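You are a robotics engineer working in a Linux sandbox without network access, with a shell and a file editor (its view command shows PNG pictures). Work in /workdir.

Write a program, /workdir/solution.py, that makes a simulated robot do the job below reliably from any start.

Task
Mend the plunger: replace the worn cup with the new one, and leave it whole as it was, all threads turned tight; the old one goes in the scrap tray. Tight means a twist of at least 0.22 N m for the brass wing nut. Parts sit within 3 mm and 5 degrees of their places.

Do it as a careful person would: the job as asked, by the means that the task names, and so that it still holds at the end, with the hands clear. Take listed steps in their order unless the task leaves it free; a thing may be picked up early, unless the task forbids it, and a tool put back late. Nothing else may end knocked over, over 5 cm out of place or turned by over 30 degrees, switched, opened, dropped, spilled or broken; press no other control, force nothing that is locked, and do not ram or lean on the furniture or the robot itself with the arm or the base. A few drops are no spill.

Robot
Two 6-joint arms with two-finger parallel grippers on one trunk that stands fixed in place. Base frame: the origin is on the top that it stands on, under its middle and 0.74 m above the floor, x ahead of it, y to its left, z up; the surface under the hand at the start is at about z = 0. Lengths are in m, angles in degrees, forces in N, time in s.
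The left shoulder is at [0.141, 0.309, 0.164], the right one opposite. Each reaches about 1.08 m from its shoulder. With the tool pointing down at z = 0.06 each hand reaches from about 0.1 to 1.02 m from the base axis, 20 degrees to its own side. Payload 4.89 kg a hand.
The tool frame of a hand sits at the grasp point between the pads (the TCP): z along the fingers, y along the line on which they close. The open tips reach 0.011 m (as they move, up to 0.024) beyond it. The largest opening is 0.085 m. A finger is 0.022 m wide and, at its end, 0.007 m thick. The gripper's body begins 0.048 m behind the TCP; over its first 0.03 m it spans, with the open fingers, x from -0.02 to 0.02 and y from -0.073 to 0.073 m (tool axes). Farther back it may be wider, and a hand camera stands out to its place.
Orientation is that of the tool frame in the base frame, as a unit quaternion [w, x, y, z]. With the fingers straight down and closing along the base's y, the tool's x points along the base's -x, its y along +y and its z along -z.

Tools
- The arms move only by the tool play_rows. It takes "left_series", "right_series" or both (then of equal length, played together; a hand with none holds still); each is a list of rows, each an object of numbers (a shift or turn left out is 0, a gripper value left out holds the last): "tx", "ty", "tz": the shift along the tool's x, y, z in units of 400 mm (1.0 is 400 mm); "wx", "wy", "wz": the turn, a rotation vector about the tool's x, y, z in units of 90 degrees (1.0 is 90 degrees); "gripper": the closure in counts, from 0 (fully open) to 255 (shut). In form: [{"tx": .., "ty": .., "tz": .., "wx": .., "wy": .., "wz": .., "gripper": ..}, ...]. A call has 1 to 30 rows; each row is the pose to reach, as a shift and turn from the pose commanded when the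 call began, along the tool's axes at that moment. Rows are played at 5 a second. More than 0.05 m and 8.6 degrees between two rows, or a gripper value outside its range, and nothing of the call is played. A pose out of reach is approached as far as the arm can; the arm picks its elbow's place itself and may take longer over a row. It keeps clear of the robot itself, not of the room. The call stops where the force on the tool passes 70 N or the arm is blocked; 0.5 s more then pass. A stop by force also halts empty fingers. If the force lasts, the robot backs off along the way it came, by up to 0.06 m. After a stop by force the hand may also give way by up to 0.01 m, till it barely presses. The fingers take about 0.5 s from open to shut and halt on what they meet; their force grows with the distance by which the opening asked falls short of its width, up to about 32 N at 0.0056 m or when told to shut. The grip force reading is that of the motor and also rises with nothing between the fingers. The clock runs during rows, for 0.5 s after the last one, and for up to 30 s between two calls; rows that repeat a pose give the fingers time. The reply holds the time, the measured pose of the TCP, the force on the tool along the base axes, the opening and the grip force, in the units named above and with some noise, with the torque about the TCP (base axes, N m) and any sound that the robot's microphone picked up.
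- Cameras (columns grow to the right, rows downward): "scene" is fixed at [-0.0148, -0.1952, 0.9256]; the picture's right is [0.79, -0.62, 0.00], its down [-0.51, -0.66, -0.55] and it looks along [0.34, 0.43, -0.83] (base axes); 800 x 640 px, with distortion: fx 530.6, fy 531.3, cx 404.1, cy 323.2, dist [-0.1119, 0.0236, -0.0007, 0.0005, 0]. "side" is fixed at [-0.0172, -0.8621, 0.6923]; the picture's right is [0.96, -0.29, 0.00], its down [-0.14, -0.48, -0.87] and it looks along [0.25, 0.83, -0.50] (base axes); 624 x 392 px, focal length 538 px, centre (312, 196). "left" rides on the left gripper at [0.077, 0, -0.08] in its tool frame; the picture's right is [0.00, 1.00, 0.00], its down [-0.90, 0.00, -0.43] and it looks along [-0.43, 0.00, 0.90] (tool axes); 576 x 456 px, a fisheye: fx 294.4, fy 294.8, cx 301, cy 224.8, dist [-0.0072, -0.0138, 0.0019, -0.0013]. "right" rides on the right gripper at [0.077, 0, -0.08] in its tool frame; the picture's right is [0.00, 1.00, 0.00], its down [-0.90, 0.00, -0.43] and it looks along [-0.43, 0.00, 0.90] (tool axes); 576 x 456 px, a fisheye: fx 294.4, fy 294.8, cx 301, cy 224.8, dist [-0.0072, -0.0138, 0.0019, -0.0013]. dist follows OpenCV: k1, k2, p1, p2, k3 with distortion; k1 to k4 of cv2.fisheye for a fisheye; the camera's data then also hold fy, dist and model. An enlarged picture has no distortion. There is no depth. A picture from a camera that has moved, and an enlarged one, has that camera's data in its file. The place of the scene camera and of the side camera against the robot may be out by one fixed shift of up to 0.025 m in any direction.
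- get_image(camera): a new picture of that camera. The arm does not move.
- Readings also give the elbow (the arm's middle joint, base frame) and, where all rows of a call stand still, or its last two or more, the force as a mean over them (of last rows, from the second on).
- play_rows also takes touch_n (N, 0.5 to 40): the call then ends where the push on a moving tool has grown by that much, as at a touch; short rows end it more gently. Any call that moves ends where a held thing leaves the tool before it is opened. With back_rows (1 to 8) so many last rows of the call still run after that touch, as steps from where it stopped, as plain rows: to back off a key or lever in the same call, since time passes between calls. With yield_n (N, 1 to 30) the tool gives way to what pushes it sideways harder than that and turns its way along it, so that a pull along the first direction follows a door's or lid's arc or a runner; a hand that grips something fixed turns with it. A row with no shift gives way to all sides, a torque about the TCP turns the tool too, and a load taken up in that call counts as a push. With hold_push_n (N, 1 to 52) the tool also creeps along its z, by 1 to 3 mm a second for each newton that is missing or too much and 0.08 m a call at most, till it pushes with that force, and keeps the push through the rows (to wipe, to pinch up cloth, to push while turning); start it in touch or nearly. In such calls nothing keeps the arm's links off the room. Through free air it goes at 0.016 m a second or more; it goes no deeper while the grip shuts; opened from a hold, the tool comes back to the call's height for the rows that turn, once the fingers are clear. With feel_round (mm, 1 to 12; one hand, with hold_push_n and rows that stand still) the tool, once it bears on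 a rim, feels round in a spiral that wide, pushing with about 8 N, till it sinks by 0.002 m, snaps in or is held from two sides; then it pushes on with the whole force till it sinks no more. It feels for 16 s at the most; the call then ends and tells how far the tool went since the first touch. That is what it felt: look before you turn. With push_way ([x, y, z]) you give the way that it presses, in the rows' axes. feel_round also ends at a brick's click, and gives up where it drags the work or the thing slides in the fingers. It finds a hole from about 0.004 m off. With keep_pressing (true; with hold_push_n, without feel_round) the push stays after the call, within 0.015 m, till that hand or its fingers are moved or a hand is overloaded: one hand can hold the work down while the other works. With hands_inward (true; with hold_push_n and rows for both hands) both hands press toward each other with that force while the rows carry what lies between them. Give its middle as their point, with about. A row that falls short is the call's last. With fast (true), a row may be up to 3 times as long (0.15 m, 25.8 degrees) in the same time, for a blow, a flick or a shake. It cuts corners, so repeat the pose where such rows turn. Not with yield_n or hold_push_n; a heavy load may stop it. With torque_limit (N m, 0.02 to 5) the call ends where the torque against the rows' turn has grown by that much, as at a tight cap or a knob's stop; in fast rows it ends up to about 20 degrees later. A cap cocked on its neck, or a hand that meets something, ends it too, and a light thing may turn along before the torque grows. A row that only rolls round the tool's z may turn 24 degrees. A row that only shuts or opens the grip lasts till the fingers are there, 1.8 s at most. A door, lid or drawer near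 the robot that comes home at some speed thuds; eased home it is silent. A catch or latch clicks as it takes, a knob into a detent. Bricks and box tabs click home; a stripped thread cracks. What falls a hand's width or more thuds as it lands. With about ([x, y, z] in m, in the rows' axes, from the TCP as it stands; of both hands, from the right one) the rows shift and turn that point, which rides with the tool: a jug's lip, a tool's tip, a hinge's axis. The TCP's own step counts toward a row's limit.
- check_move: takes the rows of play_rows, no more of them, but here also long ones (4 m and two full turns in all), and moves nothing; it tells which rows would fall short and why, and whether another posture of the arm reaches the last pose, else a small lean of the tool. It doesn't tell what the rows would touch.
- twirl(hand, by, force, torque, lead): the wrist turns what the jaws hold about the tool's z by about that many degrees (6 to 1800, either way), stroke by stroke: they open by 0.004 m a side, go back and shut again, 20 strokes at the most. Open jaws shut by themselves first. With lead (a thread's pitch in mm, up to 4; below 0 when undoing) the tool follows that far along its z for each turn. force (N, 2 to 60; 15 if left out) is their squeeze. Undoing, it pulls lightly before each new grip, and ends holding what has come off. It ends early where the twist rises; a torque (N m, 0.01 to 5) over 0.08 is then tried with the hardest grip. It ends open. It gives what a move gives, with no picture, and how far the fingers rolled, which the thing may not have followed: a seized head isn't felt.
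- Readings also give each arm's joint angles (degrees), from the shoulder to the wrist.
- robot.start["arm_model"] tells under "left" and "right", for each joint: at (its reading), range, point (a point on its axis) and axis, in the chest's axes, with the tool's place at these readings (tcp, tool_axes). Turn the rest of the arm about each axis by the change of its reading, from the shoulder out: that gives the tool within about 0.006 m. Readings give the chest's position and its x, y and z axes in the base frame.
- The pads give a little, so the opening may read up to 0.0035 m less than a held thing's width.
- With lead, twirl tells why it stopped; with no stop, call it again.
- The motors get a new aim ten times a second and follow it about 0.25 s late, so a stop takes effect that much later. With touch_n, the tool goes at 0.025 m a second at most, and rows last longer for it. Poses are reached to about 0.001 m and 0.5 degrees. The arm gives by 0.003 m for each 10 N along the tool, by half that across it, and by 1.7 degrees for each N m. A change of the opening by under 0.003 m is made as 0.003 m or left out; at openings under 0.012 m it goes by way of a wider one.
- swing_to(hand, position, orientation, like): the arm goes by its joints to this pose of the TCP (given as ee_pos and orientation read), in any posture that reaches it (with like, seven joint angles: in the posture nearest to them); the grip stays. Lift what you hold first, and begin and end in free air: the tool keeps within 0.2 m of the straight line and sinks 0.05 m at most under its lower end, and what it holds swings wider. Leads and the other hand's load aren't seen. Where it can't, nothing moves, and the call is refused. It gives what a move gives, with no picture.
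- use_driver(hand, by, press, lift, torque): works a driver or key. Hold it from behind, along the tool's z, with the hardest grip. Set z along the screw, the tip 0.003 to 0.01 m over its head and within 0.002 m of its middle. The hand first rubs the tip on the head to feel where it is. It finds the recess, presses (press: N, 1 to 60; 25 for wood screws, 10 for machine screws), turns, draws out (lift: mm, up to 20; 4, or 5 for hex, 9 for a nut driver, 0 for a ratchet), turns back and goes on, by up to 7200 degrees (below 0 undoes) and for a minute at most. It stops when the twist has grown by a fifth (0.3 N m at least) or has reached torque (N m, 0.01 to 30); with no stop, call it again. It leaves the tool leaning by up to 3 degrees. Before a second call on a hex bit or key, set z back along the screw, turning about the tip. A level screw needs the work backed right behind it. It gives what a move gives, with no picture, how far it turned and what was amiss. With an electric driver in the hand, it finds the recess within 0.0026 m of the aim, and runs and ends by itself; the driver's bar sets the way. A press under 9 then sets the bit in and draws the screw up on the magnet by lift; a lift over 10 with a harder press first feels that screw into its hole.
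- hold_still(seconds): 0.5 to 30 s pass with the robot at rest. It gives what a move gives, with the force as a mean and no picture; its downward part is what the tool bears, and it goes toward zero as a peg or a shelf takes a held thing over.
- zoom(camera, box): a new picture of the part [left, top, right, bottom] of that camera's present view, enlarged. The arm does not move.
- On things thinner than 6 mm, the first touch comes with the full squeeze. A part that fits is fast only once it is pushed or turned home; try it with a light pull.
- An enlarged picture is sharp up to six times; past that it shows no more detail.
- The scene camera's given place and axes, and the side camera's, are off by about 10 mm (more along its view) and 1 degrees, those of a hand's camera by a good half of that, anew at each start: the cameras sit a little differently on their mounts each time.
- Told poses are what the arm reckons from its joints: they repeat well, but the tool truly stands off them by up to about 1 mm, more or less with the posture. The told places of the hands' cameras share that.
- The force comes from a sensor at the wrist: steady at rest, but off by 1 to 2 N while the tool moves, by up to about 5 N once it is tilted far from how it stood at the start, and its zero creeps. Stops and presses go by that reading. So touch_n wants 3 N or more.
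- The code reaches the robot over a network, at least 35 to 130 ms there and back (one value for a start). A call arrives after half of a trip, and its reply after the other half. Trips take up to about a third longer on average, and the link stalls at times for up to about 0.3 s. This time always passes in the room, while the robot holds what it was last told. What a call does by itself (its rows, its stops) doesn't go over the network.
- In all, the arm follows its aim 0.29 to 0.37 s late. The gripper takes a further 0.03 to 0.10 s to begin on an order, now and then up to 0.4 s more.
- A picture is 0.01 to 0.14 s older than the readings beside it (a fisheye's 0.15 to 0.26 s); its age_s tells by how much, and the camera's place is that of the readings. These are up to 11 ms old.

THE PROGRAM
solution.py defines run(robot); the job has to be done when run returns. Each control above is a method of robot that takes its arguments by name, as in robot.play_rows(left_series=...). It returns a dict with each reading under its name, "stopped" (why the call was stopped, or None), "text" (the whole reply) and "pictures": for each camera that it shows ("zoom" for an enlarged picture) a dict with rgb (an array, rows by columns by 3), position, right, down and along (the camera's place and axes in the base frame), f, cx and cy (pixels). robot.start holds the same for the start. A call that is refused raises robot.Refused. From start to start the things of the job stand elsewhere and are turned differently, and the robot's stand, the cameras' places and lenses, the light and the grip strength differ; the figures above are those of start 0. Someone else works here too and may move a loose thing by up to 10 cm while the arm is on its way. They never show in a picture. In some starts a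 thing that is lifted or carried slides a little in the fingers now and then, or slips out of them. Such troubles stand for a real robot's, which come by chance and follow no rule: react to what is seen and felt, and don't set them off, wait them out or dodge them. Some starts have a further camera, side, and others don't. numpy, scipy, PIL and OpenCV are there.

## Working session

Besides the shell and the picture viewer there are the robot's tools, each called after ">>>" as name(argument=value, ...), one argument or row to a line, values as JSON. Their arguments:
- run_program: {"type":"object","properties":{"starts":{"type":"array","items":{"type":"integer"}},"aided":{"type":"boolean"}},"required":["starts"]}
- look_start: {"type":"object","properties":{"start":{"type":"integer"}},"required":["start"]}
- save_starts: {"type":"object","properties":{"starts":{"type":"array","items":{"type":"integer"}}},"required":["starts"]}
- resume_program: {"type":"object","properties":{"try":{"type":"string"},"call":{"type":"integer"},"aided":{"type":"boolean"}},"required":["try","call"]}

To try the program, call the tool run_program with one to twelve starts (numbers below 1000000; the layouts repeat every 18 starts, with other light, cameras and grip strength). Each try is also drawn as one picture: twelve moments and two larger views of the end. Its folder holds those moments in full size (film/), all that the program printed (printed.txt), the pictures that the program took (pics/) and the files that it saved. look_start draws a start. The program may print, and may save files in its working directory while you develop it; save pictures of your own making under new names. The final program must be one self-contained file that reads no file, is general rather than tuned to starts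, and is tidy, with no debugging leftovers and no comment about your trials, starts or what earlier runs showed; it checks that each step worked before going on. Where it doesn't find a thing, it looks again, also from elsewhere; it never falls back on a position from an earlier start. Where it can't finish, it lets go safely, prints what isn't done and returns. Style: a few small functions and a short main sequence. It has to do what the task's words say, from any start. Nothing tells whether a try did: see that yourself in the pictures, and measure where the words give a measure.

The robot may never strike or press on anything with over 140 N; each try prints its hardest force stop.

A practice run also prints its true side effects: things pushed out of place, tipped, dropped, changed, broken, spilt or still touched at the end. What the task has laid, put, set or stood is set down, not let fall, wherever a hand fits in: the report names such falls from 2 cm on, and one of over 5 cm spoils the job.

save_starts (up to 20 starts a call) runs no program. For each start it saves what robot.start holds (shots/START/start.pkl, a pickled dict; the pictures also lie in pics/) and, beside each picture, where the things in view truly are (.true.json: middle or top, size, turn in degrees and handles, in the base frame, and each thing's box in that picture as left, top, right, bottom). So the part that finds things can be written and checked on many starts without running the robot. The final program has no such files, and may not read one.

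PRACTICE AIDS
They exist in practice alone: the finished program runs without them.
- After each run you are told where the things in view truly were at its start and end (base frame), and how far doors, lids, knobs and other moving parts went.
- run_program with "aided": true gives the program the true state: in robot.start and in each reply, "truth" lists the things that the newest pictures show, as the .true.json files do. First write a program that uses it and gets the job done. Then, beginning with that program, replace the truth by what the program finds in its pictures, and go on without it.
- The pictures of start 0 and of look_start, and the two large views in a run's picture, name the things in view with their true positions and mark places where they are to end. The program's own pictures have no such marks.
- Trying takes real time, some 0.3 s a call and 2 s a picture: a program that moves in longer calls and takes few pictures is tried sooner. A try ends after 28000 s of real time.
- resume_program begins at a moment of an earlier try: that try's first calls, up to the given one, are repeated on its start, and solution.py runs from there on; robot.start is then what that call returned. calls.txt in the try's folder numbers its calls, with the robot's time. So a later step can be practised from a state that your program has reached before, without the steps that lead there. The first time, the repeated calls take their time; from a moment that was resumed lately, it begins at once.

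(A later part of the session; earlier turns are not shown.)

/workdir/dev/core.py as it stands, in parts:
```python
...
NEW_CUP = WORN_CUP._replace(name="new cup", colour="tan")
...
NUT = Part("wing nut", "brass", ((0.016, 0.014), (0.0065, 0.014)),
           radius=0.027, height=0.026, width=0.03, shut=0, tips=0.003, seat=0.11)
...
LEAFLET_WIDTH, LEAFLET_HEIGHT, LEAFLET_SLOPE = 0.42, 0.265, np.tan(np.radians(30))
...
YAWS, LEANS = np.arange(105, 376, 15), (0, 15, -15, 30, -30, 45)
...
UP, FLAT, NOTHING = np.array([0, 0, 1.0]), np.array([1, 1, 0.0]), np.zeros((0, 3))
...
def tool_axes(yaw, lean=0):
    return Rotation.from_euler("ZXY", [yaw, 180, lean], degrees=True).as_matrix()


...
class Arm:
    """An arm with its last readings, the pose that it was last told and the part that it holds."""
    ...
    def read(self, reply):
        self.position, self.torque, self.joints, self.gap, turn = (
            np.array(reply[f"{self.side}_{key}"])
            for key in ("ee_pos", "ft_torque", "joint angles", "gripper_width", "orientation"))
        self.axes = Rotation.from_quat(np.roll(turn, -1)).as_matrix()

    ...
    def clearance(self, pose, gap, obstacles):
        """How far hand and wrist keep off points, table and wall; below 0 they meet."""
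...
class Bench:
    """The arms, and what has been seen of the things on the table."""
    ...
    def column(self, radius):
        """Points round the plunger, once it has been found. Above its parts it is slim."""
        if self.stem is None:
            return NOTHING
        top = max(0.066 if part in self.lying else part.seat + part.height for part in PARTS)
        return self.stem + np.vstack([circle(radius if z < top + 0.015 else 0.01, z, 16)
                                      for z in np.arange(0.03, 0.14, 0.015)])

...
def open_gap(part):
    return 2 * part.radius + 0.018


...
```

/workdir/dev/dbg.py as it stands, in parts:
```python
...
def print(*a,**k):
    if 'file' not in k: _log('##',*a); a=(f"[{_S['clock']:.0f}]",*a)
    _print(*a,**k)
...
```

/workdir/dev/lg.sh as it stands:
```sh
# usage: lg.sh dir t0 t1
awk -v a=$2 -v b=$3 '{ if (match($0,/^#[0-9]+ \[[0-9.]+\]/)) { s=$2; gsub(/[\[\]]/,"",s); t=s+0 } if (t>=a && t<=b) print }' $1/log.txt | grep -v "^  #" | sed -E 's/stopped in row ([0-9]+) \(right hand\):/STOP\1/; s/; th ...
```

View /tmp/m.png

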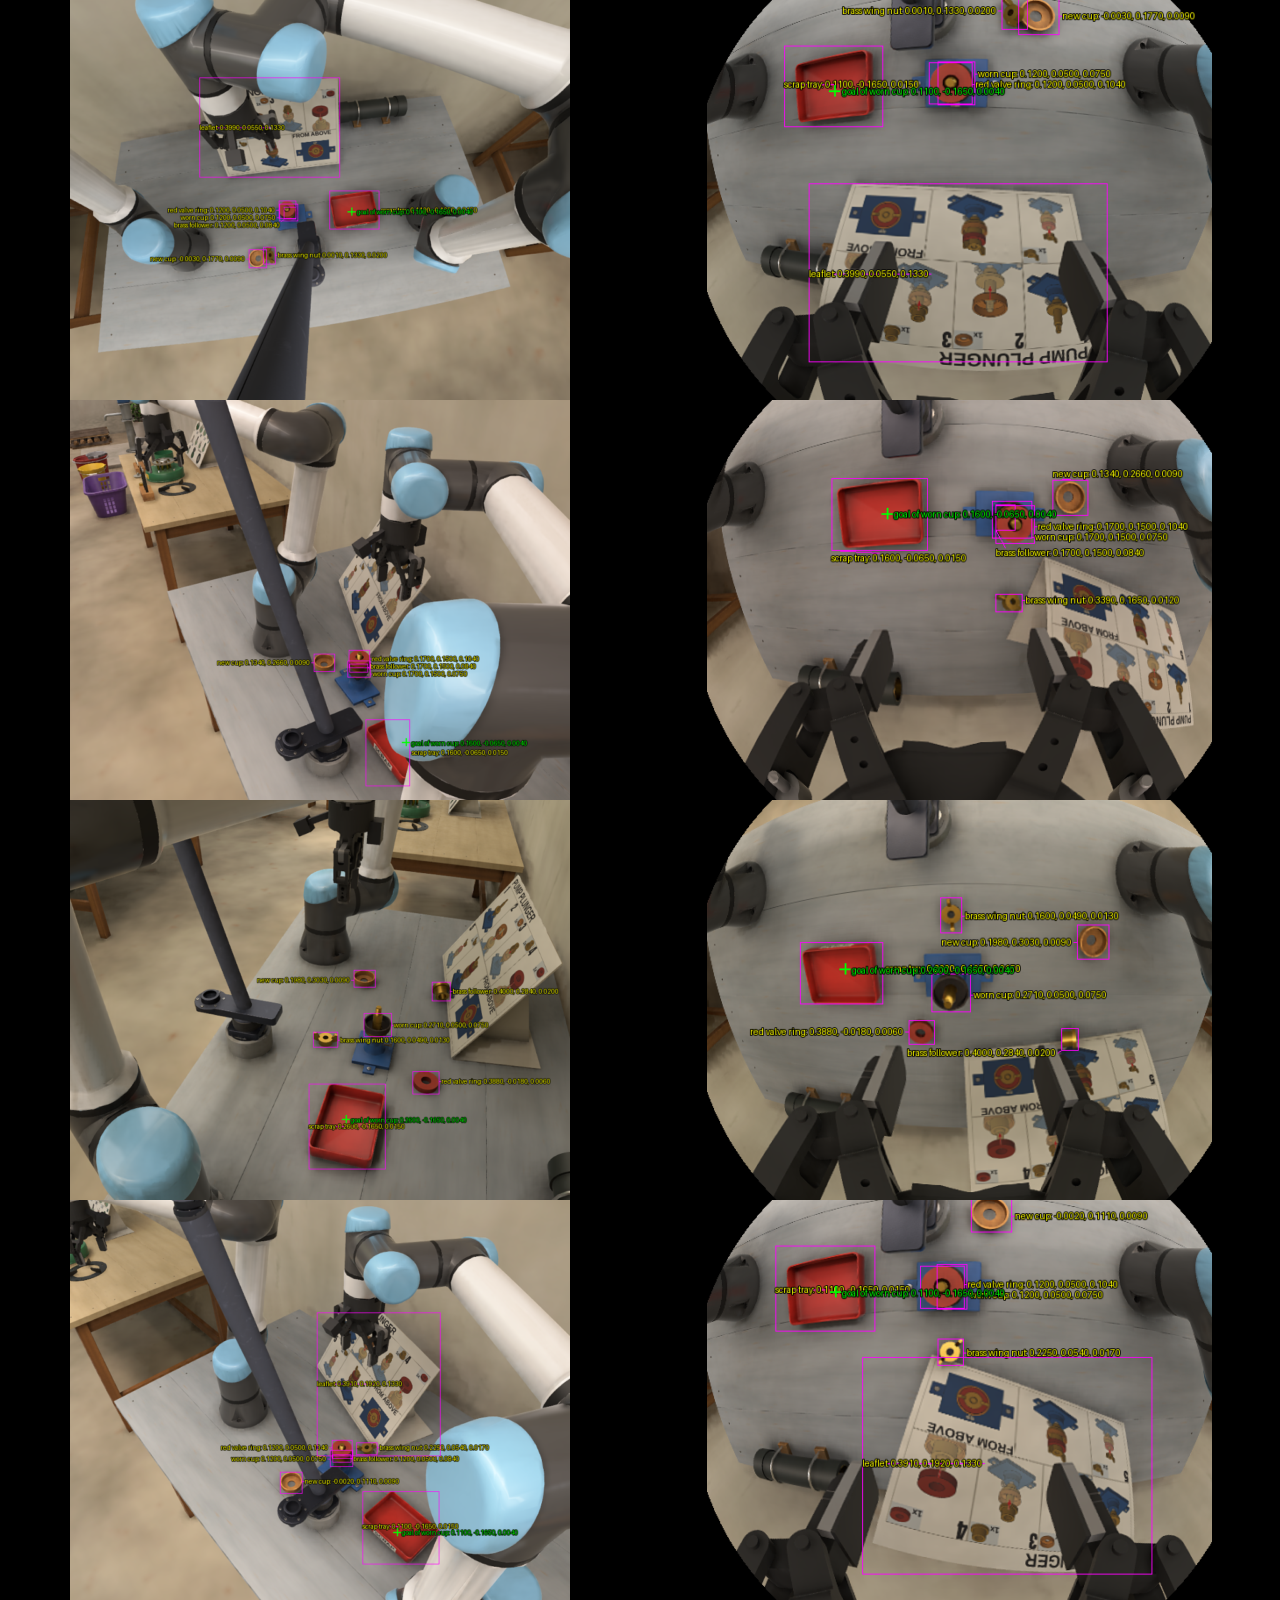

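```bash
cd /workdir; for s in 165 161; do echo == $s; grep -n "ENDS\|rearrange/feel\|^## \|70 N\|passed" runs/022_start$s/log.txt | sed -E 's/stopped in row ([0-9]+) \(right hand\):/STOP\1/; s/; the commanded.*//; s/, /,/g; s/ lean=-?0\.[0-9]//;s/the force on the tool changed.*//' | cut -d: -f2- | cut -c1-170 | tail -36; done
```

```text
== 165
## LET GO follower (105,0.02)
## taking off the follower: the follower is not to be seen
   ENDS [0.271  0.0511 0.019 ] 0 [('worn cup',[0.271,0.05,0.075],0,-85.0)]
#636 [644.8] lay_aside/take/find_upright/rearrange/feel p=[0.271,0.0512,0.0748] yaw=224.7 F=[0.7,0.1,-0.1] Tz=0.01 w=0.0635 g=0.0 STOP5 
## taking off the follower: a finger met something at the follower
   ENDS [0.2709 0.0514 0.019 ] 240 [('worn cup',[0.271,0.05,0.075],0,-85.0)]
#679 [685.9] lay_aside/take/find_upright/rearrange/feel p=[0.2708,0.0516,0.0748] yaw=210.5 F=[0.4,-0.3,0.5] Tz=-0.02 w=0.0635 g=0.0 STOP5 
## taking off the follower: a finger met something at the follower
   ENDS [0.2709 0.0509 0.019 ] 340 [('worn cup',[0.271,0.05,0.075],0,-85.0)]
#721 [725.8] lay_aside/take/find_upright/rearrange/feel p=[0.2715,0.0505,0.0751] yaw=224.7 F=[0.1,0.4,0.8] Tz=-0.02 w=0.0635 g=0.1 STOP5 
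## taking off the follower: a finger met something at the follower
   ENDS [0.2718 0.0512 0.019 ] 355 [('worn cup',[0.271,0.05,0.075],0,-85.0)]
#763 [765.3] lay_aside/take/find_upright/rearrange/feel p=[0.2714,0.0516,0.075] yaw=224.9 F=[-0.1,0.2,0.4] Tz=-0.03 w=0.0635 g=0.0 STOP5 
## taking off the follower: a finger met something at the follower
   ENDS [0.2712 0.0511 0.019 ] 345 [('worn cup',[0.271,0.05,0.075],0,-85.0)]
#806 [806.4] lay_aside/take/find_upright/rearrange/feel p=[0.2714,0.051,0.0751] yaw=240.1 F=[0.4,0.1,0.3] Tz=-0.01 w=0.0635 g=0.1 STOP5 
## taking off the follower: a finger met something at the follower
   ENDS [0.2709 0.0513 0.019 ] 355 [('worn cup',[0.271,0.05,0.075],0,-85.0)]
#848 [846.4] lay_aside/take/find_upright/rearrange/feel p=[0.2703,0.0513,0.0748] yaw=225.0 F=[0.4,0.0,0.0] Tz=-0.01 w=0.0635 g=0.0 STOP5 the force on the tool passed its 
## taking off the follower: a finger met something at the follower
   ENDS [0.2707 0.0508 0.019 ] 235 [('worn cup',[0.271,0.05,0.075],0,-85.0)]
#891 [887.6] lay_aside/take/find_upright/rearrange/feel p=[0.2714,0.0512,0.075] yaw=210.1 F=[-0.3,-0.4,1.0] Tz=-0.03 w=0.0635 g=0.0 STOP5 
## taking off the follower: a finger met something at the follower
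   ENDS [0.2714 0.0505 0.019 ] 235 [('worn cup',[0.271,0.05,0.075],0,-85.0)]
#933 [927.4] lay_aside/take/find_upright/rearrange/feel p=[0.2713,0.0506,0.075] yaw=224.8 F=[0.2,-0.6,1.4] Tz=-0.04 w=0.0635 g=0.1 STOP5 
## taking off the follower: a finger met something at the follower
   ENDS [0.2712 0.0502 0.019 ] 220 [('worn cup',[0.271,0.05,0.075],0,-85.0)]
#976 [968.4] lay_aside/take/find_upright/rearrange/feel p=[0.2706,0.0502,0.0746] yaw=239.9 F=[0.5,0.2,0.6] Tz=-0.03 w=0.0635 g=0.0 STOP5 
## taking off the follower: a finger met something at the follower
   ENDS [0.2714 0.0509 0.019 ] 5 [('worn cup',[0.271,0.05,0.075],0,-85.0)]
#1018 [1008.3] lay_aside/take/find_upright/rearrange/feel p=[0.2719,0.0512,0.0747] yaw=225.3 F=[0.1,-0.5,0.6] Tz=-0.01 w=0.0635 g=0.0 STOP5 
## taking off the follower: a finger met something at the follower
   ENDS [0.2711 0.0514 0.019 ] 215 [('worn cup',[0.271,0.05,0.075],0,-85.0)]
#1061 [1049.5] lay_aside/take/find_upright/rearrange/feel p=[0.2706,0.0513,0.0748] yaw=239.7 F=[0.4,0.5,1.1] Tz=-0.01 w=0.0635 g=0.0 STOP5 
## taking off the follower: a finger met something at the follower
## Not done: taking off the follower,and what comes after it.
== 161
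## LET GO wing nut (52,0.02)
## taking off the wing nut: the wing nut is not to be seen
   ENDS [0.1188 0.0495 0.019 ] 0 [('brass follower',[0.12,0.05,0.084],0,-90.0),('red valve ring',[0.12,0.05,0.104],0,-89.0),('worn cup',[0.12,0.05,0.075],0,-90.0)]
#246 [266.4] lay_aside/take/find_upright/rearrange/feel p=[0.1188,0.0494,0.0751] yaw=225.0 F=[0.2,0.3,1.2] Tz=0.03 w=0.0725 g=0.1 STOP5 
## taking off the wing nut: a finger met something at the wing nut
   ENDS [0.1168 0.0495 0.019 ] 0 [('brass follower',[0.12,0.05,0.084],0,-90.0),('red valve ring',[0.12,0.05,0.104],0,-89.0),('worn cup',[0.12,0.05,0.075],0,-90.0)]
#296 [307.9] lay_aside/take/find_upright/rearrange/feel p=[0.1167,0.0498,0.0751] yaw=224.9 F=[0.0,0.0,0.4] Tz=0.01 w=0.0725 g=0.0 STOP4 
## taking off the wing nut: a finger met something at the wing nut
   ENDS [0.118 0.051 0.019] 0 [('brass follower',[0.12,0.05,0.084],0,-90.0),('red valve ring',[0.12,0.05,0.104],0,-89.0),('worn cup',[0.12,0.05,0.075],0,-90.0)]
#346 [349.5] lay_aside/take/find_upright/rearrange/feel p=[0.1177,0.0505,0.075] yaw=225.0 F=[0.3,-0.4,1.1] Tz=0.02 w=0.0725 g=0.1 STOP4 
## taking off the wing nut: a finger met something at the wing nut
   ENDS [0.1163 0.0493 0.019 ] 0 [('brass follower',[0.12,0.05,0.084],0,-90.0),('red valve ring',[0.12,0.05,0.104],0,-89.0),('worn cup',[0.12,0.05,0.075],0,-90.0)]
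#397 [392.4] lay_aside/take/find_upright/rearrange/feel p=[0.1166,0.0489,0.0752] yaw=210.1 F=[0.0,-0.4,1.0] Tz=-0.01 w=0.0725 g=0.0 STOP5 
## taking off the wing nut: a finger met something at the wing nut
   ENDS [0.1178 0.0508 0.019 ] 0 [('brass follower',[0.12,0.05,0.084],0,-90.0),('red valve ring',[0.12,0.05,0.104],0,-89.0),('worn cup',[0.12,0.05,0.075],0,-90.0)]
#447 [434.0] lay_aside/take/find_upright/rearrange/feel p=[0.1179,0.0515,0.0751] yaw=224.8 F=[0.4,0.0,0.9] Tz=0.0 w=0.0725 g=0.1 STOP4 
## taking off the wing nut: a finger met something at the wing nut
   ENDS [0.1171 0.0495 0.019 ] 0 [('brass follower',[0.12,0.05,0.084],0,-90.0),('red valve ring',[0.12,0.05,0.104],0,-89.0),('worn cup',[0.12,0.05,0.075],0,-90.0)]
#497 [475.5] lay_aside/take/find_upright/rearrange/feel p=[0.1163,0.0492,0.0751] yaw=225.3 F=[0.2,0.3,0.2] Tz=0.02 w=0.0725 g=0.1 STOP5 
## taking off the wing nut: a finger met something at the wing nut
## taking off the wing nut: the wing nut is not to be seen
   ENDS [0.1175 0.0494 0.019 ] 0 [('brass follower',[0.12,0.05,0.084],0,-90.0),('red valve ring',[0.12,0.05,0.104],0,-89.0),('worn cup',[0.12,0.05,0.075],0,-90.0)]
#615 [573.3] lay_aside/take/find_upright/rearrange/feel p=[0.1184,0.0496,0.075] yaw=224.9 F=[0.1,-0.1,1.4] Tz=-0.01 w=0.0725 g=0.0 STOP4 
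## taking off the wing nut: a finger met something at the wing nut
   ENDS [0.1168 0.0508 0.019 ] 0 [('brass follower',[0.12,0.05,0.084],0,-90.0),('red valve ring',[0.12,0.05,0.104],0,-89.0),('worn cup',[0.12,0.05,0.075],0,-90.0)]
#665 [614.8] lay_aside/take/find_upright/rearrange/feel p=[0.1166,0.0508,0.0751] yaw=225.0 F=[-0.3,0.1,1.4] Tz=0.03 w=0.0725 g=0.0 STOP5 
## taking off the wing nut: a finger met something at the wing nut
   ENDS [0.1172 0.0492 0.019 ] 0 [('brass follower',[0.12,0.05,0.084],0,-90.0),('red valve ring',[0.12,0.05,0.104],0,-89.0),('worn cup',[0.12,0.05,0.075],0,-90.0)]
#715 [656.4] lay_aside/take/find_upright/rearrange/feel p=[0.1174,0.0487,0.0751] yaw=224.9 F=[-0.3,-0.7,1.2] Tz=0.01 w=0.0725 g=0.0 STOP4 the force on the tool passed its
## taking off the wing nut: a finger met something at the wing nut
   ENDS [0.1175 0.0505 0.019 ] 0 [('brass follower',[0.12,0.05,0.084],0,-90.0),('red valve ring',[0.12,0.05,0.104],0,-89.0),('worn cup',[0.12,0.05,0.075],0,-90.0)]
#765 [697.9] lay_aside/take/find_upright/rearrange/feel p=[0.1172,0.0503,0.0751] yaw=224.7 F=[-0.1,-0.8,1.7] Tz=0.0 w=0.0725 g=0.1 STOP5 
## taking off the wing nut: a finger met something at the wing nut
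## Not done: taking off the wing nut,and what comes after it.
```

```bash
cd /workdir; f(){ grep -n "ENDS\|rearrange/feel\|rearrange/grip\|^## \|passed its\|blocked\|set_down/feel\|draw_off\|left the tool\|out of reach" runs/022_start$1/log.txt | sed -E 's/stopped in row ([0-9]+) \(right hand\):/STOP\1/; s/; the commanded.*//; s/, /,/g; s/ lean=-?0\.[0-9]//;s/the force on the tool changed.*//; s/(lay_aside|scrap)\/take\/find_upright\///; s/ Tz=\S+//' | cut -d: -f2- | cut -c1-180; }; echo 162; f 162 | head -42; echo; echo 164;  f 164 | sed -n '/LET GO follower/,$p' | head -60
```

```text
162
## LET GO wing nut (42,0.13)
   ENDS [0.2728 0.136  0.137 ] 350 [('brass follower',[0.27,0.15,0.084],0,-90.0),('red valve ring',[0.27,0.15,0.104],0,-90.0),('brass wing nut',[0.275,0.135,0.13],42,82.0),('worn c
#149 [200.4] rearrange/grip p=[0.3234,0.202,0.2203] yaw=224.8 F=[0.1,-0.3,0.5] w=0.072 g=0.0 
#153 [207.3] rearrange/feel p=[0.2727,0.1364,0.131] yaw=224.8 F=[0.2,-0.2,0.9] w=0.072 g=0.1 
#155 [210.7] rearrange/grip p=[0.2718,0.1373,0.1363] yaw=224.9 F=[-1.3,2.6,0.1] w=0.032 g=26.5 
#156 [212.2] rearrange/draw_off/feel p=[0.2728,0.1361,0.1556] yaw=224.9 F=[0.4,-0.3,-1.2] w=0.032 g=25.9 
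#161 [220.7] rearrange/set_down/feel p=[0.3173,0.3297,0.024] yaw=224.9 F=[0.9,0.8,1.8] w=0.014 g=26.9 STOP11 the held thing left the tool
## taking off the wing nut: the wing nut slipped out of the fingers
   ENDS [0.3206 0.3252 0.019 ] 315 [('brass wing nut',[0.321,0.325,0.015],90,45.0)]
#202 [238.8] rearrange/grip p=[0.3755,0.3818,0.22] yaw=224.9 F=[0.3,-0.1,0.2] w=0.0724 g=0.1 
#207 [247.8] rearrange/feel p=[0.3206,0.3245,0.0153] yaw=314.8 F=[0.5,-0.1,1.1] w=0.0724 g=0.3 STOP15 
#209 [250.9] rearrange/grip p=[0.3208,0.3244,0.0206] yaw=314.8 F=[0.5,0.1,-0.2] w=0.0518 g=26.8 
#213 [253.0] rearrange/set_down/travel/follow/move p=[0.3204,0.3247,0.2004] yaw=314.8 F=[0.0,-0.1,-0.2] w=0.0104 g=3.8 heard: thud | STOP6 the held thing left the tool
## taking off the wing nut: the wing nut slipped out of the fingers
   ENDS [0.374  0.3362 0.019 ] 320 [('brass wing nut',[0.376,0.337,0.012],137,50.0)]
#262 [271.9] rearrange/grip p=[0.3017,0.3565,0.2195] yaw=344.9 F=[-0.1,-0.3,0.1] w=0.0724 g=0.1 
#267 [280.5] rearrange/feel p=[0.3738,0.3359,0.0152] yaw=319.9 F=[-0.1,-0.1,1.0] w=0.0727 g=0.3 STOP15 
#269 [283.7] rearrange/grip p=[0.3738,0.3362,0.021] yaw=319.9 F=[0.1,-0.1,0.2] w=0.054 g=26.1 
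#277 [295.8] rearrange/set_down/feel p=[0.1151,0.1906,0.0233] yaw=315.3 lean=54.8 F=[-0.1,-3.3,-0.8] w=0.054 g=26.6 STOP11 
   ENDS [0.1167 0.1794 0.019 ] 310 [('brass wing nut',[0.117,0.179,0.015],90,45.0)]
#323 [339.8] rearrange/grip p=[0.1691,0.2397,0.2207] yaw=224.6 F=[0.0,-0.2,0.1] w=0.0724 g=0.0 
#328 [348.8] rearrange/feel p=[0.1163,0.1793,0.0154] yaw=309.9 F=[-0.1,-0.2,1.6] w=0.0724 g=0.4 STOP15 
#330 [351.6] rearrange/grip p=[0.1164,0.1797,0.0236] yaw=309.9 F=[-0.3,-2.4,7.2] w=0.0292 g=26.3 
#336 [364.1] rearrange/set_down/feel p=[0.4349,-0.0131,0.0225] yaw=285.1 lean=54.8 F=[0.1,-4.2,1.3] w=0.0292 g=26.7 STOP12 
#354 [385.3] lay_aside/set_down/travel/follow/move p=[0.1675,0.1199,0.1997] yaw=224.9 F=[0.4,-0.2,-0.1] w=0.0 g=19.3 heard: thud | STOP8 the held thing left the tool
## taking off the wing nut: the wing nut slipped out of the fingers
#377 [414.5] lay_aside/set_down/feel p=[0.154,0.1268,0.0287] yaw=330.0 lean=30.2 F=[0.3,-1.3,1.5] w=0.0295 g=26.5 STOP10 
#392 [432.1] take/draw_off/feel p=[0.2704,0.1492,0.1503] yaw=330.0 F=[0.1,-0.2,-0.4] w=0.05 g=13.1 
## LET GO valve ring (0,0.104)
#410 [450.8] lay_aside/take/draw_off/feel p=[0.2712,0.148,0.1512] yaw=330.0 F=[0.1,0.0,-0.3] w=0.05 g=13.1 
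#415 [458.8] lay_aside/set_down/feel p=[0.3866,0.0818,0.0222] yaw=330.0 F=[-0.1,-0.4,-0.2] w=0.05 g=12.9 STOP10 
#431 [478.7] take/draw_off/feel p=[0.2697,0.1485,0.1658] yaw=329.9 F=[0.0,-0.3,-1.9] w=0.0338 g=26.7 
## LET GO follower (105,0.02)
   ENDS [0.4348 0.114  0.019 ] 260 [('brass follower',[0.435,0.116,0.02],105,-14.0)]
#481 [524.3] rearrange/grip p=[0.4773,0.1664,0.2209] yaw=225.2 F=[0.4,-0.1,0.7] w=0.0634 g=0.1 
#486 [534.0] rearrange/feel p=[0.4342,0.1096,0.0208] yaw=259.7 lean=-34.9 F=[-0.7,1.1,1.8] w=0.0637 g=0.2 STOP15 
#488 [537.2] rearrange/grip p=[0.4342,0.1098,0.0262] yaw=259.8 lean=-34.9 F=[-1.1,1.3,0.5] w=0.0446 g=27.4 
#527 [557.0] rearrange/set_down/feel p=[0.3208,0.3203,0.0213] yaw=120.2 lean=55.1 F=[-1.8,1.4,2.3] w=0.0446 g=26.6 STOP11 
#546 [581.0] lay_aside/set_down/feel p=[0.2023,0.2661,0.038] yaw=120.1 F=[-0.1,-0.3,-1.4] w=0.0338 g=27.4 STOP10 
#562 [601.3] take/draw_off/feel p=[0.27,0.148,0.1501] yaw=120.0 F=[0.3,-0.1,-0.4] w=0.0565 g=16.1 
## LET GO worn cup (0,0.009)
#593 [636.7] scrap/set_down/feel p=[0.2654,-0.0876,0.0329] yaw=180.0 F=[0.0,-0.2,-0.2] w=0.0554 g=15.4 STOP9 

164
## LET GO follower (70,0.027)
   ENDS [0.1657 0.3309 0.019 ] 80 [('new cup',[0.166,0.332,0.009],0,-53.0),('brass follower',[0.171,0.332,0.027],70,-88.0)]
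#790 [582.2] rearrange/grip p=[0.2417,0.3162,0.2206] yaw=164.7 F=[0.0,0.1,0.0] w=0.0633 g=0.0 
#843 [597.0] rearrange/feel p=[0.1678,0.3282,0.0202] yaw=299.6 lean=-14.8 F=[0.1,0.6,3.1] w=0.0633 g=0.5 STOP15 
#845 [600.2] rearrange/grip p=[0.1678,0.3282,0.0254] yaw=299.5 lean=-14.9 F=[-0.1,0.3,1.5] w=0.0561 g=36.5 
#851 [609.8] rearrange/set_down/feel p=[0.283,0.3747,0.0255] yaw=300.1 lean=-15.1 F=[0.1,0.2,0.2] w=0.0561 g=36.8 STOP11 
   ENDS [0.2805 0.3769 0.019 ] 5 [('new cup',[0.281,0.378,0.009],0,-52.0),('brass follower',[0.286,0.378,0.027],70,-88.0)]
#913 [626.4] rearrange/grip p=[0.3524,0.396,0.22] yaw=194.9 F=[0.3,0.4,-0.4] w=0.0627 g=0.0 
#922 [629.5] rearrange/reach_for_awkward/travel/follow/move p=[0.2823,0.377,0.2194] yaw=203.2 F=[0.0,-0.1,-0.2] w=0.0627 g=0.1 right hand out of reach,approached as far as the arm 
## taking off the follower: the arm was held up on its way
   ENDS [0.2809 0.3772 0.019 ] 5 [('new cup',[0.281,0.378,0.009],0,-52.0),('brass follower',[0.286,0.378,0.027],70,-88.0)]
#958 [638.8] rearrange/grip p=[0.3526,0.3964,0.2208] yaw=195.2 F=[-0.1,-0.2,-0.4] w=0.0627 g=0.1 
#970 [652.5] rearrange/feel p=[0.2828,0.3786,0.0202] yaw=5.1 lean=-14.9 F=[0.1,0.1,2.1] w=0.0633 g=0.2 STOP15 
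#972 [655.7] rearrange/grip p=[0.2829,0.378,0.0257] yaw=5.1 lean=-14.9 F=[0.2,-1.0,1.0] w=0.0555 g=36.4 
#978 [667.7] rearrange/set_down/feel p=[0.3176,0.0986,0.0622] yaw=255.1 lean=54.8 F=[-0.6,-3.2,-3.5] w=0.0555 g=37.0 STOP3 
## taking off the follower: the follower found no table under it
#984 [676.7] lay_aside/take/set_down/feel p=[0.3304,0.1556,0.0358] yaw=270.1 lean=55.2 F=[-0.5,-3.1,-3.5] w=0.0555 g=37.2 STOP9 
## taking off the follower: a finger met something at the follower
   ENDS [0.3136 0.0897 0.019 ] 40 [('brass follower',[0.314,0.09,0.014],0,-166.0)]
#1004 [699.3] rearrange/grip p=[0.2408,0.1087,0.2199] yaw=345.1 F=[0.0,-0.2,-0.4] w=0.0636 g=0.1 
#1009 [710.6] rearrange/feel p=[0.3161,0.0917,0.0205] yaw=220.2 lean=20.2 F=[0.6,-1.6,1.4] w=0.0636 g=0.1 STOP15 
#1011 [713.8] rearrange/grip p=[0.3158,0.0917,0.0254] yaw=220.3 lean=19.9 F=[-0.1,-1.5,-0.2] w=0.0447 g=37.3 
#1021 [725.0] rearrange/set_down/feel p=[0.1408,0.0678,0.0348] yaw=255.0 lean=-34.8 F=[-1.0,1.4,0.3] w=0.0447 g=36.6 STOP9 
#1041 [752.1] lay_aside/set_down/feel p=[0.1427,0.0712,0.0376] yaw=255.0 F=[0.1,0.0,-1.4] w=0.0339 g=36.1 STOP10 
#1057 [772.3] take/draw_off/feel p=[0.2195,0.149,0.1498] yaw=255.0 F=[-0.5,0.0,-0.7] w=0.0561 g=22.1 
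## LET GO worn cup (174,0.012)
   ENDS [0.2321 0.2478 0.019 ] 200 [('worn cup',[0.23,0.249,0.012],174,92.0)]
#1113 [816.1] rearrange/grip p=[0.2833,0.2993,0.2211] yaw=224.8 F=[-0.3,0.2,-0.1] w=0.0753 g=0.0 
#1118 [824.8] rearrange/feel p=[0.2326,0.248,0.0143] yaw=300.0 F=[-0.2,-0.6,3.1] w=0.0756 g=1.4 
#1120 [828.3] rearrange/grip p=[0.2322,0.2485,0.0198] yaw=299.9 F=[-3.8,0.1,5.2] w=0.0561 g=37.0 
#1125 [837.2] rearrange/set_down/feel p=[0.2814,0.3771,0.0199] yaw=299.9 F=[-0.4,-0.3,0.7] w=0.0561 g=36.9 STOP12 
   ENDS [0.2805 0.3773 0.019 ] 110 [('worn cup',[0.279,0.377,0.009],180,90.0)]
#1188 [852.1] rearrange/grip p=[0.3519,0.396,0.2201] yaw=195.2 F=[-0.3,-0.2,-0.3] w=0.0747 g=0.0 
#1212 [860.8] rearrange/feel p=[0.282,0.378,0.0144] yaw=195.2 F=[-0.1,-0.3,0.7] w=0.0747 g=0.2 STOP15 
#1214 [863.9] rearrange/grip p=[0.282,0.3782,0.0197] yaw=195.2 F=[-0.1,0.3,0.2] w=0.0561 g=36.6 
#1220 [874.5] rearrange/set_down/feel p=[0.3139,0.0962,0.0354] yaw=299.6 F=[0.0,0.0,0.9] w=0.0561 g=37.1 STOP9 
   ENDS [0.3218 0.097  0.019 ] 50 [('new cup',[0.345,0.124,0.009],0,-144.0),('worn cup',[0.322,0.097,0.019],156,-167.0)]
#1277 [922.8] rearrange/grip p=[0.1899,-0.0409,0.3603] yaw=180.3 F=[-0.1,-0.2,0.0] w=0.0747 g=0.1 
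#1282 [933.9] rearrange/feel p=[0.3232,0.0992,0.0175] yaw=230.4 lean=20.1 F=[0.1,-0.9,1.2] w=0.0753 g=0.7 STOP15 
#1284 [937.1] rearrange/grip p=[0.3228,0.0986,0.0227] yaw=230.4 lean=20.1 F=[0.0,-1.1,-0.6] w=0.0555 g=36.4 
#1290 [947.3] rearrange/set_down/feel p=[0.3293,0.1471,0.0487] yaw=269.9 lean=-35.2 F=[-0.6,1.7,4.2] w=0.0555 g=37.2 STOP7 
## scrapping the worn cup: the worn cup found no table under it
#1312 [960.7] scrap/take/set_down/feel p=[0.3236,0.3323,0.0326] yaw=165.1 lean=-35.0 F=[-1.1,0.4,-3.0] w=0.0555 g=36.8 STOP10 
#1336 [989.9] scrap/set_down/feel p=[0.2097,-0.0655,0.0259] yaw=179.7 F=[0.3,0.1,0.6] w=0.0555 g=18.0 STOP11 
## The plunger is mended.
```

```bash
cd /workdir; grep LEAFLET runs/022_start16[36]/log.txt | cut -c1-260; cat > /tmp/t.py <<'EOF'
import sys,re,types; sys.path.insert(0,'dev')
import numpy as np, core
from core import *
np.set_printoptions(precision=3,suppress=True,linewidth=200)
def leaf(d):
    l=[x for x in open(d+'/log.txt') if 'LEAFLET' in x][-1]
    a,b=[np.array([float(v) for v in s.split()]) for s in re.findall(r'\[([-\d\. ]+)\]',l)[:2]]
    side=(b-a)/np.linalg.norm(b-a); back=np.array([-side[1],side[0],0]); back*=np.sign(back[0])
    return np.array([a+s*side+z*UP+z*LEAFLET_SLOPE*back for s in np.arange(0,np.linalg.norm(b-a)+1e-6,0.01) for z in np.arange(0,0.265,0.01)])
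arm=Arm.__new__(Arm); arm.base=np.array([0.06,-0.42]); arm.most_x=1
for d,stem,mid in (('runs/022_start166',(0.12,0.05,0),(0.225,0.053,0.019)),('runs/022_start163',(0.17,0.15,0),(0.339,0.165,0.019))):
    L=leaf(d); b=Bench.__new__(Bench); b.stem=np.array(stem); b.lying={NUT:0,NEW_CUP:0}
    col=b.column(0.0285); mid=np.array(mid)
    for name,obs in (('all',np.vstack([L,col])),('high',np.vstack([L[L[:,2]>0.035],col]))):
        R=np.array([[arm.clearance(np.array([*(mid-0.008*tool_axes(y,l)[:,2]),y,l]),open_gap(NUT),obs) for y in YAWS] for l in LEANS])
        print(d,name); print((R*1000).round().astype(int))
EOF
python3 /tmp/t.py
```

```text
runs/022_start163/log.txt:   LEAFLET 1917 [ 0.3722  0.5848 -0.    ] [ 0.1559 -0.081   0.    ] {'name': 'leaflet', 'centre': [0.407, 0.396, 0.133], 'size': [0.42, 0.193, 0.265], 'yaw': -109.0, 'tilt': 0, 'foot_top_z': [0.0, 0.265]} 0.2
runs/022_start163/log.txt:   LEAFLET 1242 [ 0.3773  0.6464 -0.    ] [ 0.2383  0.2184 -0.    ] {'name': 'leaflet', 'centre': [0.407, 0.396, 0.133], 'size': [0.42, 0.193, 0.265], 'yaw': -109.0, 'tilt': 0, 'foot_top_z': [0.0, 0.265]} 0.2
runs/022_start166/log.txt:   LEAFLET 1269 [ 0.3576  0.4372 -0.    ] [ 0.2078  0.0022 -0.    ] {'name': 'leaflet', 'centre': [0.39, 0.192, 0.133], 'size': [0.42, 0.193, 0.265], 'yaw': -108.0, 'tilt': 0, 'foot_top_z': [0.0, 0.265]} 0.3
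runs/022_start166/log.txt:   LEAFLET 1323 [ 0.3655  0.4402 -0.    ] [ 0.2172 -0.0163 -0.    ] {'name': 'leaflet', 'centre': [0.39, 0.192, 0.133], 'size': [0.42, 0.193, 0.265], 'yaw': -108.0, 'tilt': 0, 'foot_top_z': [0.0, 0.265]} 0.2
runs/022_start166 all
[[ -9  -7  -5   1 -19 -22 -18  -8 -11 -13 -13 -12  -9 -13 -19 -23 -23 -22 -17]
 [-14 -11  -8  -2  -3  -5  -9 -11 -16 -14 -13 -11  -7  -6  -7  -7   0  -3  -5]
 [ -7  -6  -7  -7 -23 -20 -23  -7  -8 -12 -14 -15 -14 -23 -23 -20 -18 -21 -21]
 [-19 -22 -27 -36 -37 -33 -30 -36 -32 -18 -16 -10  -8  -8 -12 -28 -27 -24 -26]
 [ -8  -8 -12 -28 -27 -24 -26 -25 -16 -12 -17 -17 -19 -22 -27 -36 -37 -33 -30]
 [-32 -40 -40 -35 -34 -41 -52 -52 -43 -38 -16 -12  -9  -9 -12 -33 -39 -39 -39]]
runs/022_start166 high
[[ -9  -6   0   2 -19 -22 -18  -7 -11 -13 -13 -12  -9 -13 -19 -23 -23 -22 -17]
 [-14 -11  -8  -2  -3  -5  -9 -11 -16 -14 -13 -11  -6  -4  -7  -7   0  -1   0]
 [ -6  -4  -7  -7 -23 -20 -23  -5  -8 -12 -14 -15 -14 -23 -23 -20 -18 -21 -21]
 [-19 -22 -27 -36 -37 -33 -30 -36 -32 -18 -16 -10  -5  -8 -12 -28 -27 -24 -26]
 [ -5  -8 -12 -28 -27 -24 -26 -25 -16 -12 -17 -17 -19 -22 -27 -36 -37 -33 -30]
 [-32 -40 -40 -35 -34 -41 -52 -52 -43 -38 -16 -12  -4  -9 -12 -33 -39 -39 -39]]
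runs/022_start163 all
[[-32 -36 -38 -39 -38 -38 -36 -35 -31 -26 -22 -29 -32 -36 -38 -39 -38 -38 -36]
 [-19 -22 -24 -18 -29 -36 -43 -54 -51 -39 -40 -39 -39 -37 -39 -38 -38 -32 -24]
 [-39 -37 -39 -38 -38 -32 -24 -19 -13  -4   5  15  14   4  -7 -18 -29 -36 -43]
 [-13 -13 -12 -12  -4   0 -12 -33 -32 -55 -39 -40 -38 -37 -35 -30 -25 -20 -12]
 [-38 -37 -35 -30 -25 -20 -12 -11   0   9  21  31  41  47  49  39  31  15 -12]
 [  6   8   9   7   4   2   2  -9 -42 -36 -55 -40 -46 -36 -28 -19 -15 -12 -17]]
runs/022_start163 high
[[-32 -36 -38 -39 -38 -38 -36 -35 -31 -26 -22 -29 -32 -36 -38 -39 -38 -38 -36]
 [-19 -22 -24 -18 -29 -36 -43 -54 -51 -39 -40 -39 -39 -37 -39 -38 -38 -32 -24]
 [-39 -37 -39 -38 -38 -32 -24 -19 -13  -4   5  15  14   4  -7 -18 -29 -36 -43]
 [-13 -13 -12 -12  -4   0 -12 -33 -32 -55 -39 -40 -38 -37 -35 -30 -25 -20 -12]
 [-38 -37 -35 -30 -25 -20 -12 -11   0   9  21  31  41  47  49  39  31  15 -12]
 [  6   8   9   7   4   2   2  -9 -42 -36 -55 -40 -46 -36 -28 -19 -15 -12 -17]]
```

```bash
cd /workdir; bash dev/lg.sh runs/023_start205 376 440 190 | grep -v "follow/" ; grep -c "thread did not take" runs/0[12]*/log.txt | grep -v ":0"
```

```text
#320 [376.9] grasp/feel p=[0.2665,0.2452,0.0268] yaw=344.6 F=[-0.4,-0.6,0.7] Tz=-0.01 w=0.072 g=0.0 
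   FIT wing nut guess=[0.266  0.2447 0.0001] -> [0.2662 0.245  0.0002] shown=[0.83 1.  ]
#322 [378.1] grasp/feel p=[0.266,0.2441,0.0254] yaw=344.6 F=[0.0,-0.1,0.1] Tz=0.0 w=0.072 g=0.1 
#323 [379.4] close_on/grip p=[0.2663,0.2441,0.026] yaw=344.6 F=[-0.2,0.1,0.4] Tz=-0.01 w=0.0296 g=22.6 
#324 [381.3] shift/move p=[0.2661,0.2446,0.2001] yaw=344.6 F=[-0.4,0.4,-0.9] Tz=-0.02 w=0.0296 g=23.1 
   FIT wing nut guess=[0.169  0.1488 0.1445] -> [0.1666 0.1483 0.1385] shown=[0.54 0.98]
#330 [387.7] shift/move p=[0.1717,0.1494,0.1638] yaw=345.1 F=[-0.3,0.3,0.2] Tz=0.0 w=0.0296 g=23.3 
#331 [389.2] start_thread/feel p=[0.1725,0.1494,0.1532] yaw=345.1 F=[0.2,0.0,1.5] Tz=0.0 w=0.0296 g=22.4 STOP3 the force on the tool changed by as much as was asked
#332 [390.5] shift/move p=[0.1727,0.1494,0.1531] yaw=345.1 F=[1.3,-0.4,3.6] Tz=0.0 w=0.0296 g=22.9 
#333 [394.2] start_thread/roll p=[0.1724,0.1494,0.1528] yaw=164.9 F=[-0.5,-1.2,6.0] Tz=0.01 w=0.0296 g=22.6 
#334 [395.5] shift/move p=[0.1725,0.1495,0.1563] yaw=165.1 F=[-0.5,0.2,-1.2] Tz=-0.01 w=0.0296 g=22.9 
## screwing on the wing nut: the thread did not take
#335 [396.8] shift/move p=[0.1721,0.1497,0.2] yaw=165.1 F=[0.1,0.4,-1.1] Tz=-0.03 w=0.0296 g=22.9 
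   FIT wing nut guess=[0.1695 0.1493 0.1437] -> [0.1703 0.1488 0.1446] shown=[0.54 0.98]
#341 [403.1] shift/move p=[0.1704,0.1481,0.163] yaw=299.6 F=[-0.2,0.0,-0.5] Tz=0.0 w=0.0296 g=22.6 
#342 [404.6] start_thread/feel p=[0.1704,0.1476,0.153] yaw=299.6 F=[0.1,0.0,1.3] Tz=-0.01 w=0.0296 g=22.6 STOP3 the force on the tool changed by as much as was asked
#343 [405.9] shift/move p=[0.1703,0.1477,0.153] yaw=300.1 F=[-0.9,-0.2,3.6] Tz=0.0 w=0.0296 g=23.4 
#344 [409.7] start_thread/roll p=[0.1706,0.1485,0.1524] yaw=119.7 F=[0.0,1.6,7.6] Tz=0.01 w=0.0296 g=23.5 
#345 [411.0] shift/move p=[0.1706,0.1485,0.1555] yaw=119.7 F=[-0.2,0.3,-1.0] Tz=-0.01 w=0.0296 g=22.8 
## screwing on the wing nut: the thread did not take
#346 [412.3] shift/move p=[0.1705,0.1481,0.2] yaw=119.7 F=[-0.2,0.5,-0.7] Tz=-0.01 w=0.0296 g=22.9 
   FIT wing nut guess=[0.1707 0.1493 0.1437] -> [0.1703 0.1491 0.1431] shown=[0.52 0.98]
#351 [418.2] shift/move p=[0.1705,0.1481,0.1635] yaw=300.2 F=[0.3,0.2,-0.4] Tz=0.0 w=0.0296 g=22.5 
#352 [419.7] start_thread/feel p=[0.1706,0.1481,0.1531] yaw=300.2 F=[0.3,-0.1,1.1] Tz=0.0 w=0.0296 g=22.6 STOP3 the force on the tool changed by as much as was asked
#353 [421.0] shift/move p=[0.1706,0.1481,0.1531] yaw=300.2 F=[0.4,-0.7,3.1] Tz=0.0 w=0.0296 g=22.9 
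#354 [424.7] start_thread/roll p=[0.1688,0.1509,0.1498] yaw=120.3 F=[-5.4,10.8,-0.3] Tz=0.03 w=0.0296 g=23.1 
#355 [426.1] shift/move p=[0.1689,0.1509,0.1499] yaw=120.2 F=[-5.1,13.2,-9.4] Tz=0.04 w=0.0296 g=22.8 
#356 [427.3] thread_holds/move p=[0.1689,0.1509,0.1499] yaw=120.1 F=[-6.1,10.2,0.0] Tz=0.02 w=0.0296 g=22.9 
#357 [429.9] release/grip p=[0.1689,0.1509,0.1498] yaw=120.0 F=[0.2,-0.2,0.3] Tz=-0.01 w=0.0724 g=0.0 
#358 [431.4] shift/move p=[0.1702,0.1482,0.1999] yaw=120.0 F=[0.2,0.0,-0.7] Tz=0.0 w=0.0724 g=0.1 
   FIT wing nut guess=[0.1698 0.1493 0.116 ] -> [0.1695 0.1492 0.1197] shown=[0.85 0.92]
   WINGS -84.0 true None
#360 [432.5] grasp/grip p=[0.1703,0.1482,0.1998] yaw=120.0 F=[0.4,0.2,-0.6] Tz=0.0 w=0.0724 g=0.0 
   FIT wing nut guess=[0.1695 0.1492 0.1197] -> [0.1697 0.1494 0.1197] shown=[0.83 1.  ]
runs/023_start205/log.txt:2
```

```bash
cd /workdir; cat > dev/starts.py <<'EOF'
import re,sys,numpy as np
np.set_printoptions(precision=1,suppress=True,linewidth=200)
def P(l): return np.array(eval(re.search(r'p=(\[.*?\])',l)[1]))
def F(l): return np.array(eval(re.search(r'F=(\[.*?\])',l)[1]))
for d in sys.argv[1:]:
    L=open(d+'/log.txt').read().split('\n')
    stem=[l for l in L if 'MOUNT' in l]
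    if not stem: continue
    stem=np.array([float(x) for x in re.findall(r'\[(.*?)\]',stem[-1])[1].split()])
    for i,l in enumerate(L):
        if 'start_thread/feel' in l:
            j=max(k for k in range(i) if 'FIT wing' in L[k]); k=max(k for k in range(j) if ' p=[' in L[k])
            g,f=[np.array([float(x) for x in s.split()]) for s in re.findall(r'\[(.*?)\]',L[j])[:2]]
            err=re.search(r'err=\[(.*?)\]',L[j])
            r=[x for x in L[i:i+4] if 'start_thread/roll' in x]
            yaw=re.search(r'yaw=(\S+)',L[k])[1]
            if r: print(d[5:],yaw,'fit-guess',(f-g)*1000,'foot-tcp',(f-P(L[k]))*1000,'touch',round(P(l)[2]*1000,1),'STOP' in l,'roll',(P(r[0])-P(l))*1000,F(r[0]),'err',err and err[1])
EOF
python3 dev/starts.py runs/020_* runs/021_* runs/023_*
```

```text
020_start130 330.0 fit-guess [-0.6 -0.3 -0.4] foot-tcp [ -0.9   0.  -27. ] touch 147.5 False roll [-0.1  0.1 -0.8] [ 0.  -1.5  5.7] err -0.6 -0.3 -0.3
020_start146 299.7 fit-guess [ 1.   0.6 -4.6] foot-tcp [  1.1   0.5 -31.3] touch 152.3 False roll [ 0.1 -0.1 -0.9] [-0.2 -0.2  5. ] err 1.1 0.3 0. 
020_start153 299.6 fit-guess [-0.1 -0.4  0.3] foot-tcp [ -0.1   0.2 -26.4] touch 147.0 False roll [-0.8  1.2 -0.6] [-3.   0.2  5. ] err  0.2 -0.2 -0.3
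020_start154 345.1 fit-guess [-0.2 -0.4  0.1] foot-tcp [ -0.3  -0.7 -25.9] touch 146.9 False roll [-1.4  0.  -0.6] [-5.6 -0.6  6.3] err  0.2 -1.1  0.9
020_start155 300.1 fit-guess [ 0.3 -0.2  0.4] foot-tcp [  0.7   0.2 -25.1] touch 145.7 False roll [-0.4  0.6 -0.9] [-0.6  0.9  5.5] err  1.9 -0.3  0.1
020_start156 345.2 fit-guess [0.  0.1 0.1] foot-tcp [  0.3   0.3 -26.1] touch 147.3 False roll [-1.   0.1 -1. ] [-3.6  0.6  5.7] err  1.2 -0.1  0.5
020_start157 299.6 fit-guess [-0.7  0.   0.2] foot-tcp [ -0.6  -0.3 -26.6] touch 147.1 False roll [-0.3  0.1 -0.6] [-2.1  1.9  6. ] err -0.9 -0.1 -0.6
020_start158 300.0 fit-guess [-1.7 -0.1 -0.5] foot-tcp [ -1.   -0.5 -27.3] touch 147.3 False roll [-0.2  0.4 -0.8] [-3.8  2.6  5.4] err -0.5 -0.5 -0.1
020_start159 299.7 fit-guess [ 0.5 -0.7  0.2] foot-tcp [  0.1  -0.8 -26.2] touch 147.1 False roll [ 0.3 -0.6 -1. ] [ 3.5 -0.3  3.6] err  0.3 -0.3  0.4
020_start160 300.1 fit-guess [-0.7 -0.3  0.3] foot-tcp [ -0.4  -0.8 -26.3] touch 147.5 False roll [ 0.5 -0.8 -1. ] [ 1.1 -4.4  6.1] err -0.9  0.1  0.2
021_start152 300.1 fit-guess [ 0.6 -0.7  1.1] foot-tcp [  0.7  -0.6 -25.8] touch 147.3 False roll [ 1.1 -1.5 -1. ] [ 0.3 -7.9  5.1] err  0.1 -0.1  0.7
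023_start200 299.7 fit-guess [-1.   0.4 -0.1] foot-tcp [ -0.8   0.5 -26.4] touch 147.4 False roll [-1.   1.3 -0.9] [-4.5  3.7  4.1] err None
023_start201 299.7 fit-guess [-0.7 -0.2  0.7] foot-tcp [ -1.3   0.4 -25.5] touch 146.4 False roll [-1.6  2.5 -0.8] [-3.8  6.3  3.6] err None
023_start202 299.9 fit-guess [1.2 0.2 0.3] foot-tcp [  1.2  -0.4 -26.8] touch 148.2 False roll [ 0.6 -0.9 -0.8] [ 3.2 -7.9  6.6] err None
023_start204 299.9 fit-guess [-0.5  0.4 -0.6] foot-tcp [ -0.8   0.5 -26.8] touch 147.5 False roll [-1.3  1.6 -0.9] [-3.3  6.1  4.4] err None
023_start205 345.1 fit-guess [-2.4 -0.5 -6. ] foot-tcp [ -2.5   0.3 -31.8] touch 153.2 False roll [-0.1  0.  -0.4] [-0.5 -1.2  6. ] err None
023_start205 299.6 fit-guess [ 0.8 -0.5  0.9] foot-tcp [ -1.    1.6 -30.9] touch 153.0 False roll [ 0.2  0.9 -0.6] [0.  1.6 7.6] err None
023_start205 300.2 fit-guess [-0.4 -0.2 -0.6] foot-tcp [ -1.2   1.3 -31.5] touch 153.1 False roll [-1.8  2.8 -3.3] [-5.4 10.8 -0.3] err None
023_start206 344.8 fit-guess [ 0.   0.8 -0.1] foot-tcp [  0.3   0.3 -27.1] touch 147.8 False roll [ 0.7 -0.4 -0.9] [ 1.7 -4.4  5.8] err None
023_start207 300.4 fit-guess [0.3 0.7 0. ] foot-tcp [  0.3   0.4 -26.2] touch 146.8 False roll [ 0.4 -0.3 -0.9] [-0.5 -0.8  6.1] err None
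023_start208 315.0 fit-guess [-1.3  2.  -2.9] foot-tcp [ -1.4   1.9 -29.7] touch 150.5 False roll [-1.1  1.  -2.8] [-6.3  3.3  1.4] err None
023_start209 299.6 fit-guess [ 1.1 -0.3 -0.3] foot-tcp [  0.8  -0.6 -26.8] touch 148.1 False roll [ 0.5 -1.5 -0.8] [ 2.3 -7.   4. ] err None
023_start210 299.9 fit-guess [ 0.4 -0.7  0.6] foot-tcp [ -0.1  -0.2 -25.6] touch 146.5 False roll [-0.7  0.8 -1.1] [-0.3  3.4  2.7] err None
023_start211 299.6 fit-guess [-0.4 -0.4  0.3] foot-tcp [ -0.1  -0.4 -25.8] touch 146.6 False roll [ 0.  -0.1 -1. ] [-0.4 -1.   6.2] err None
```

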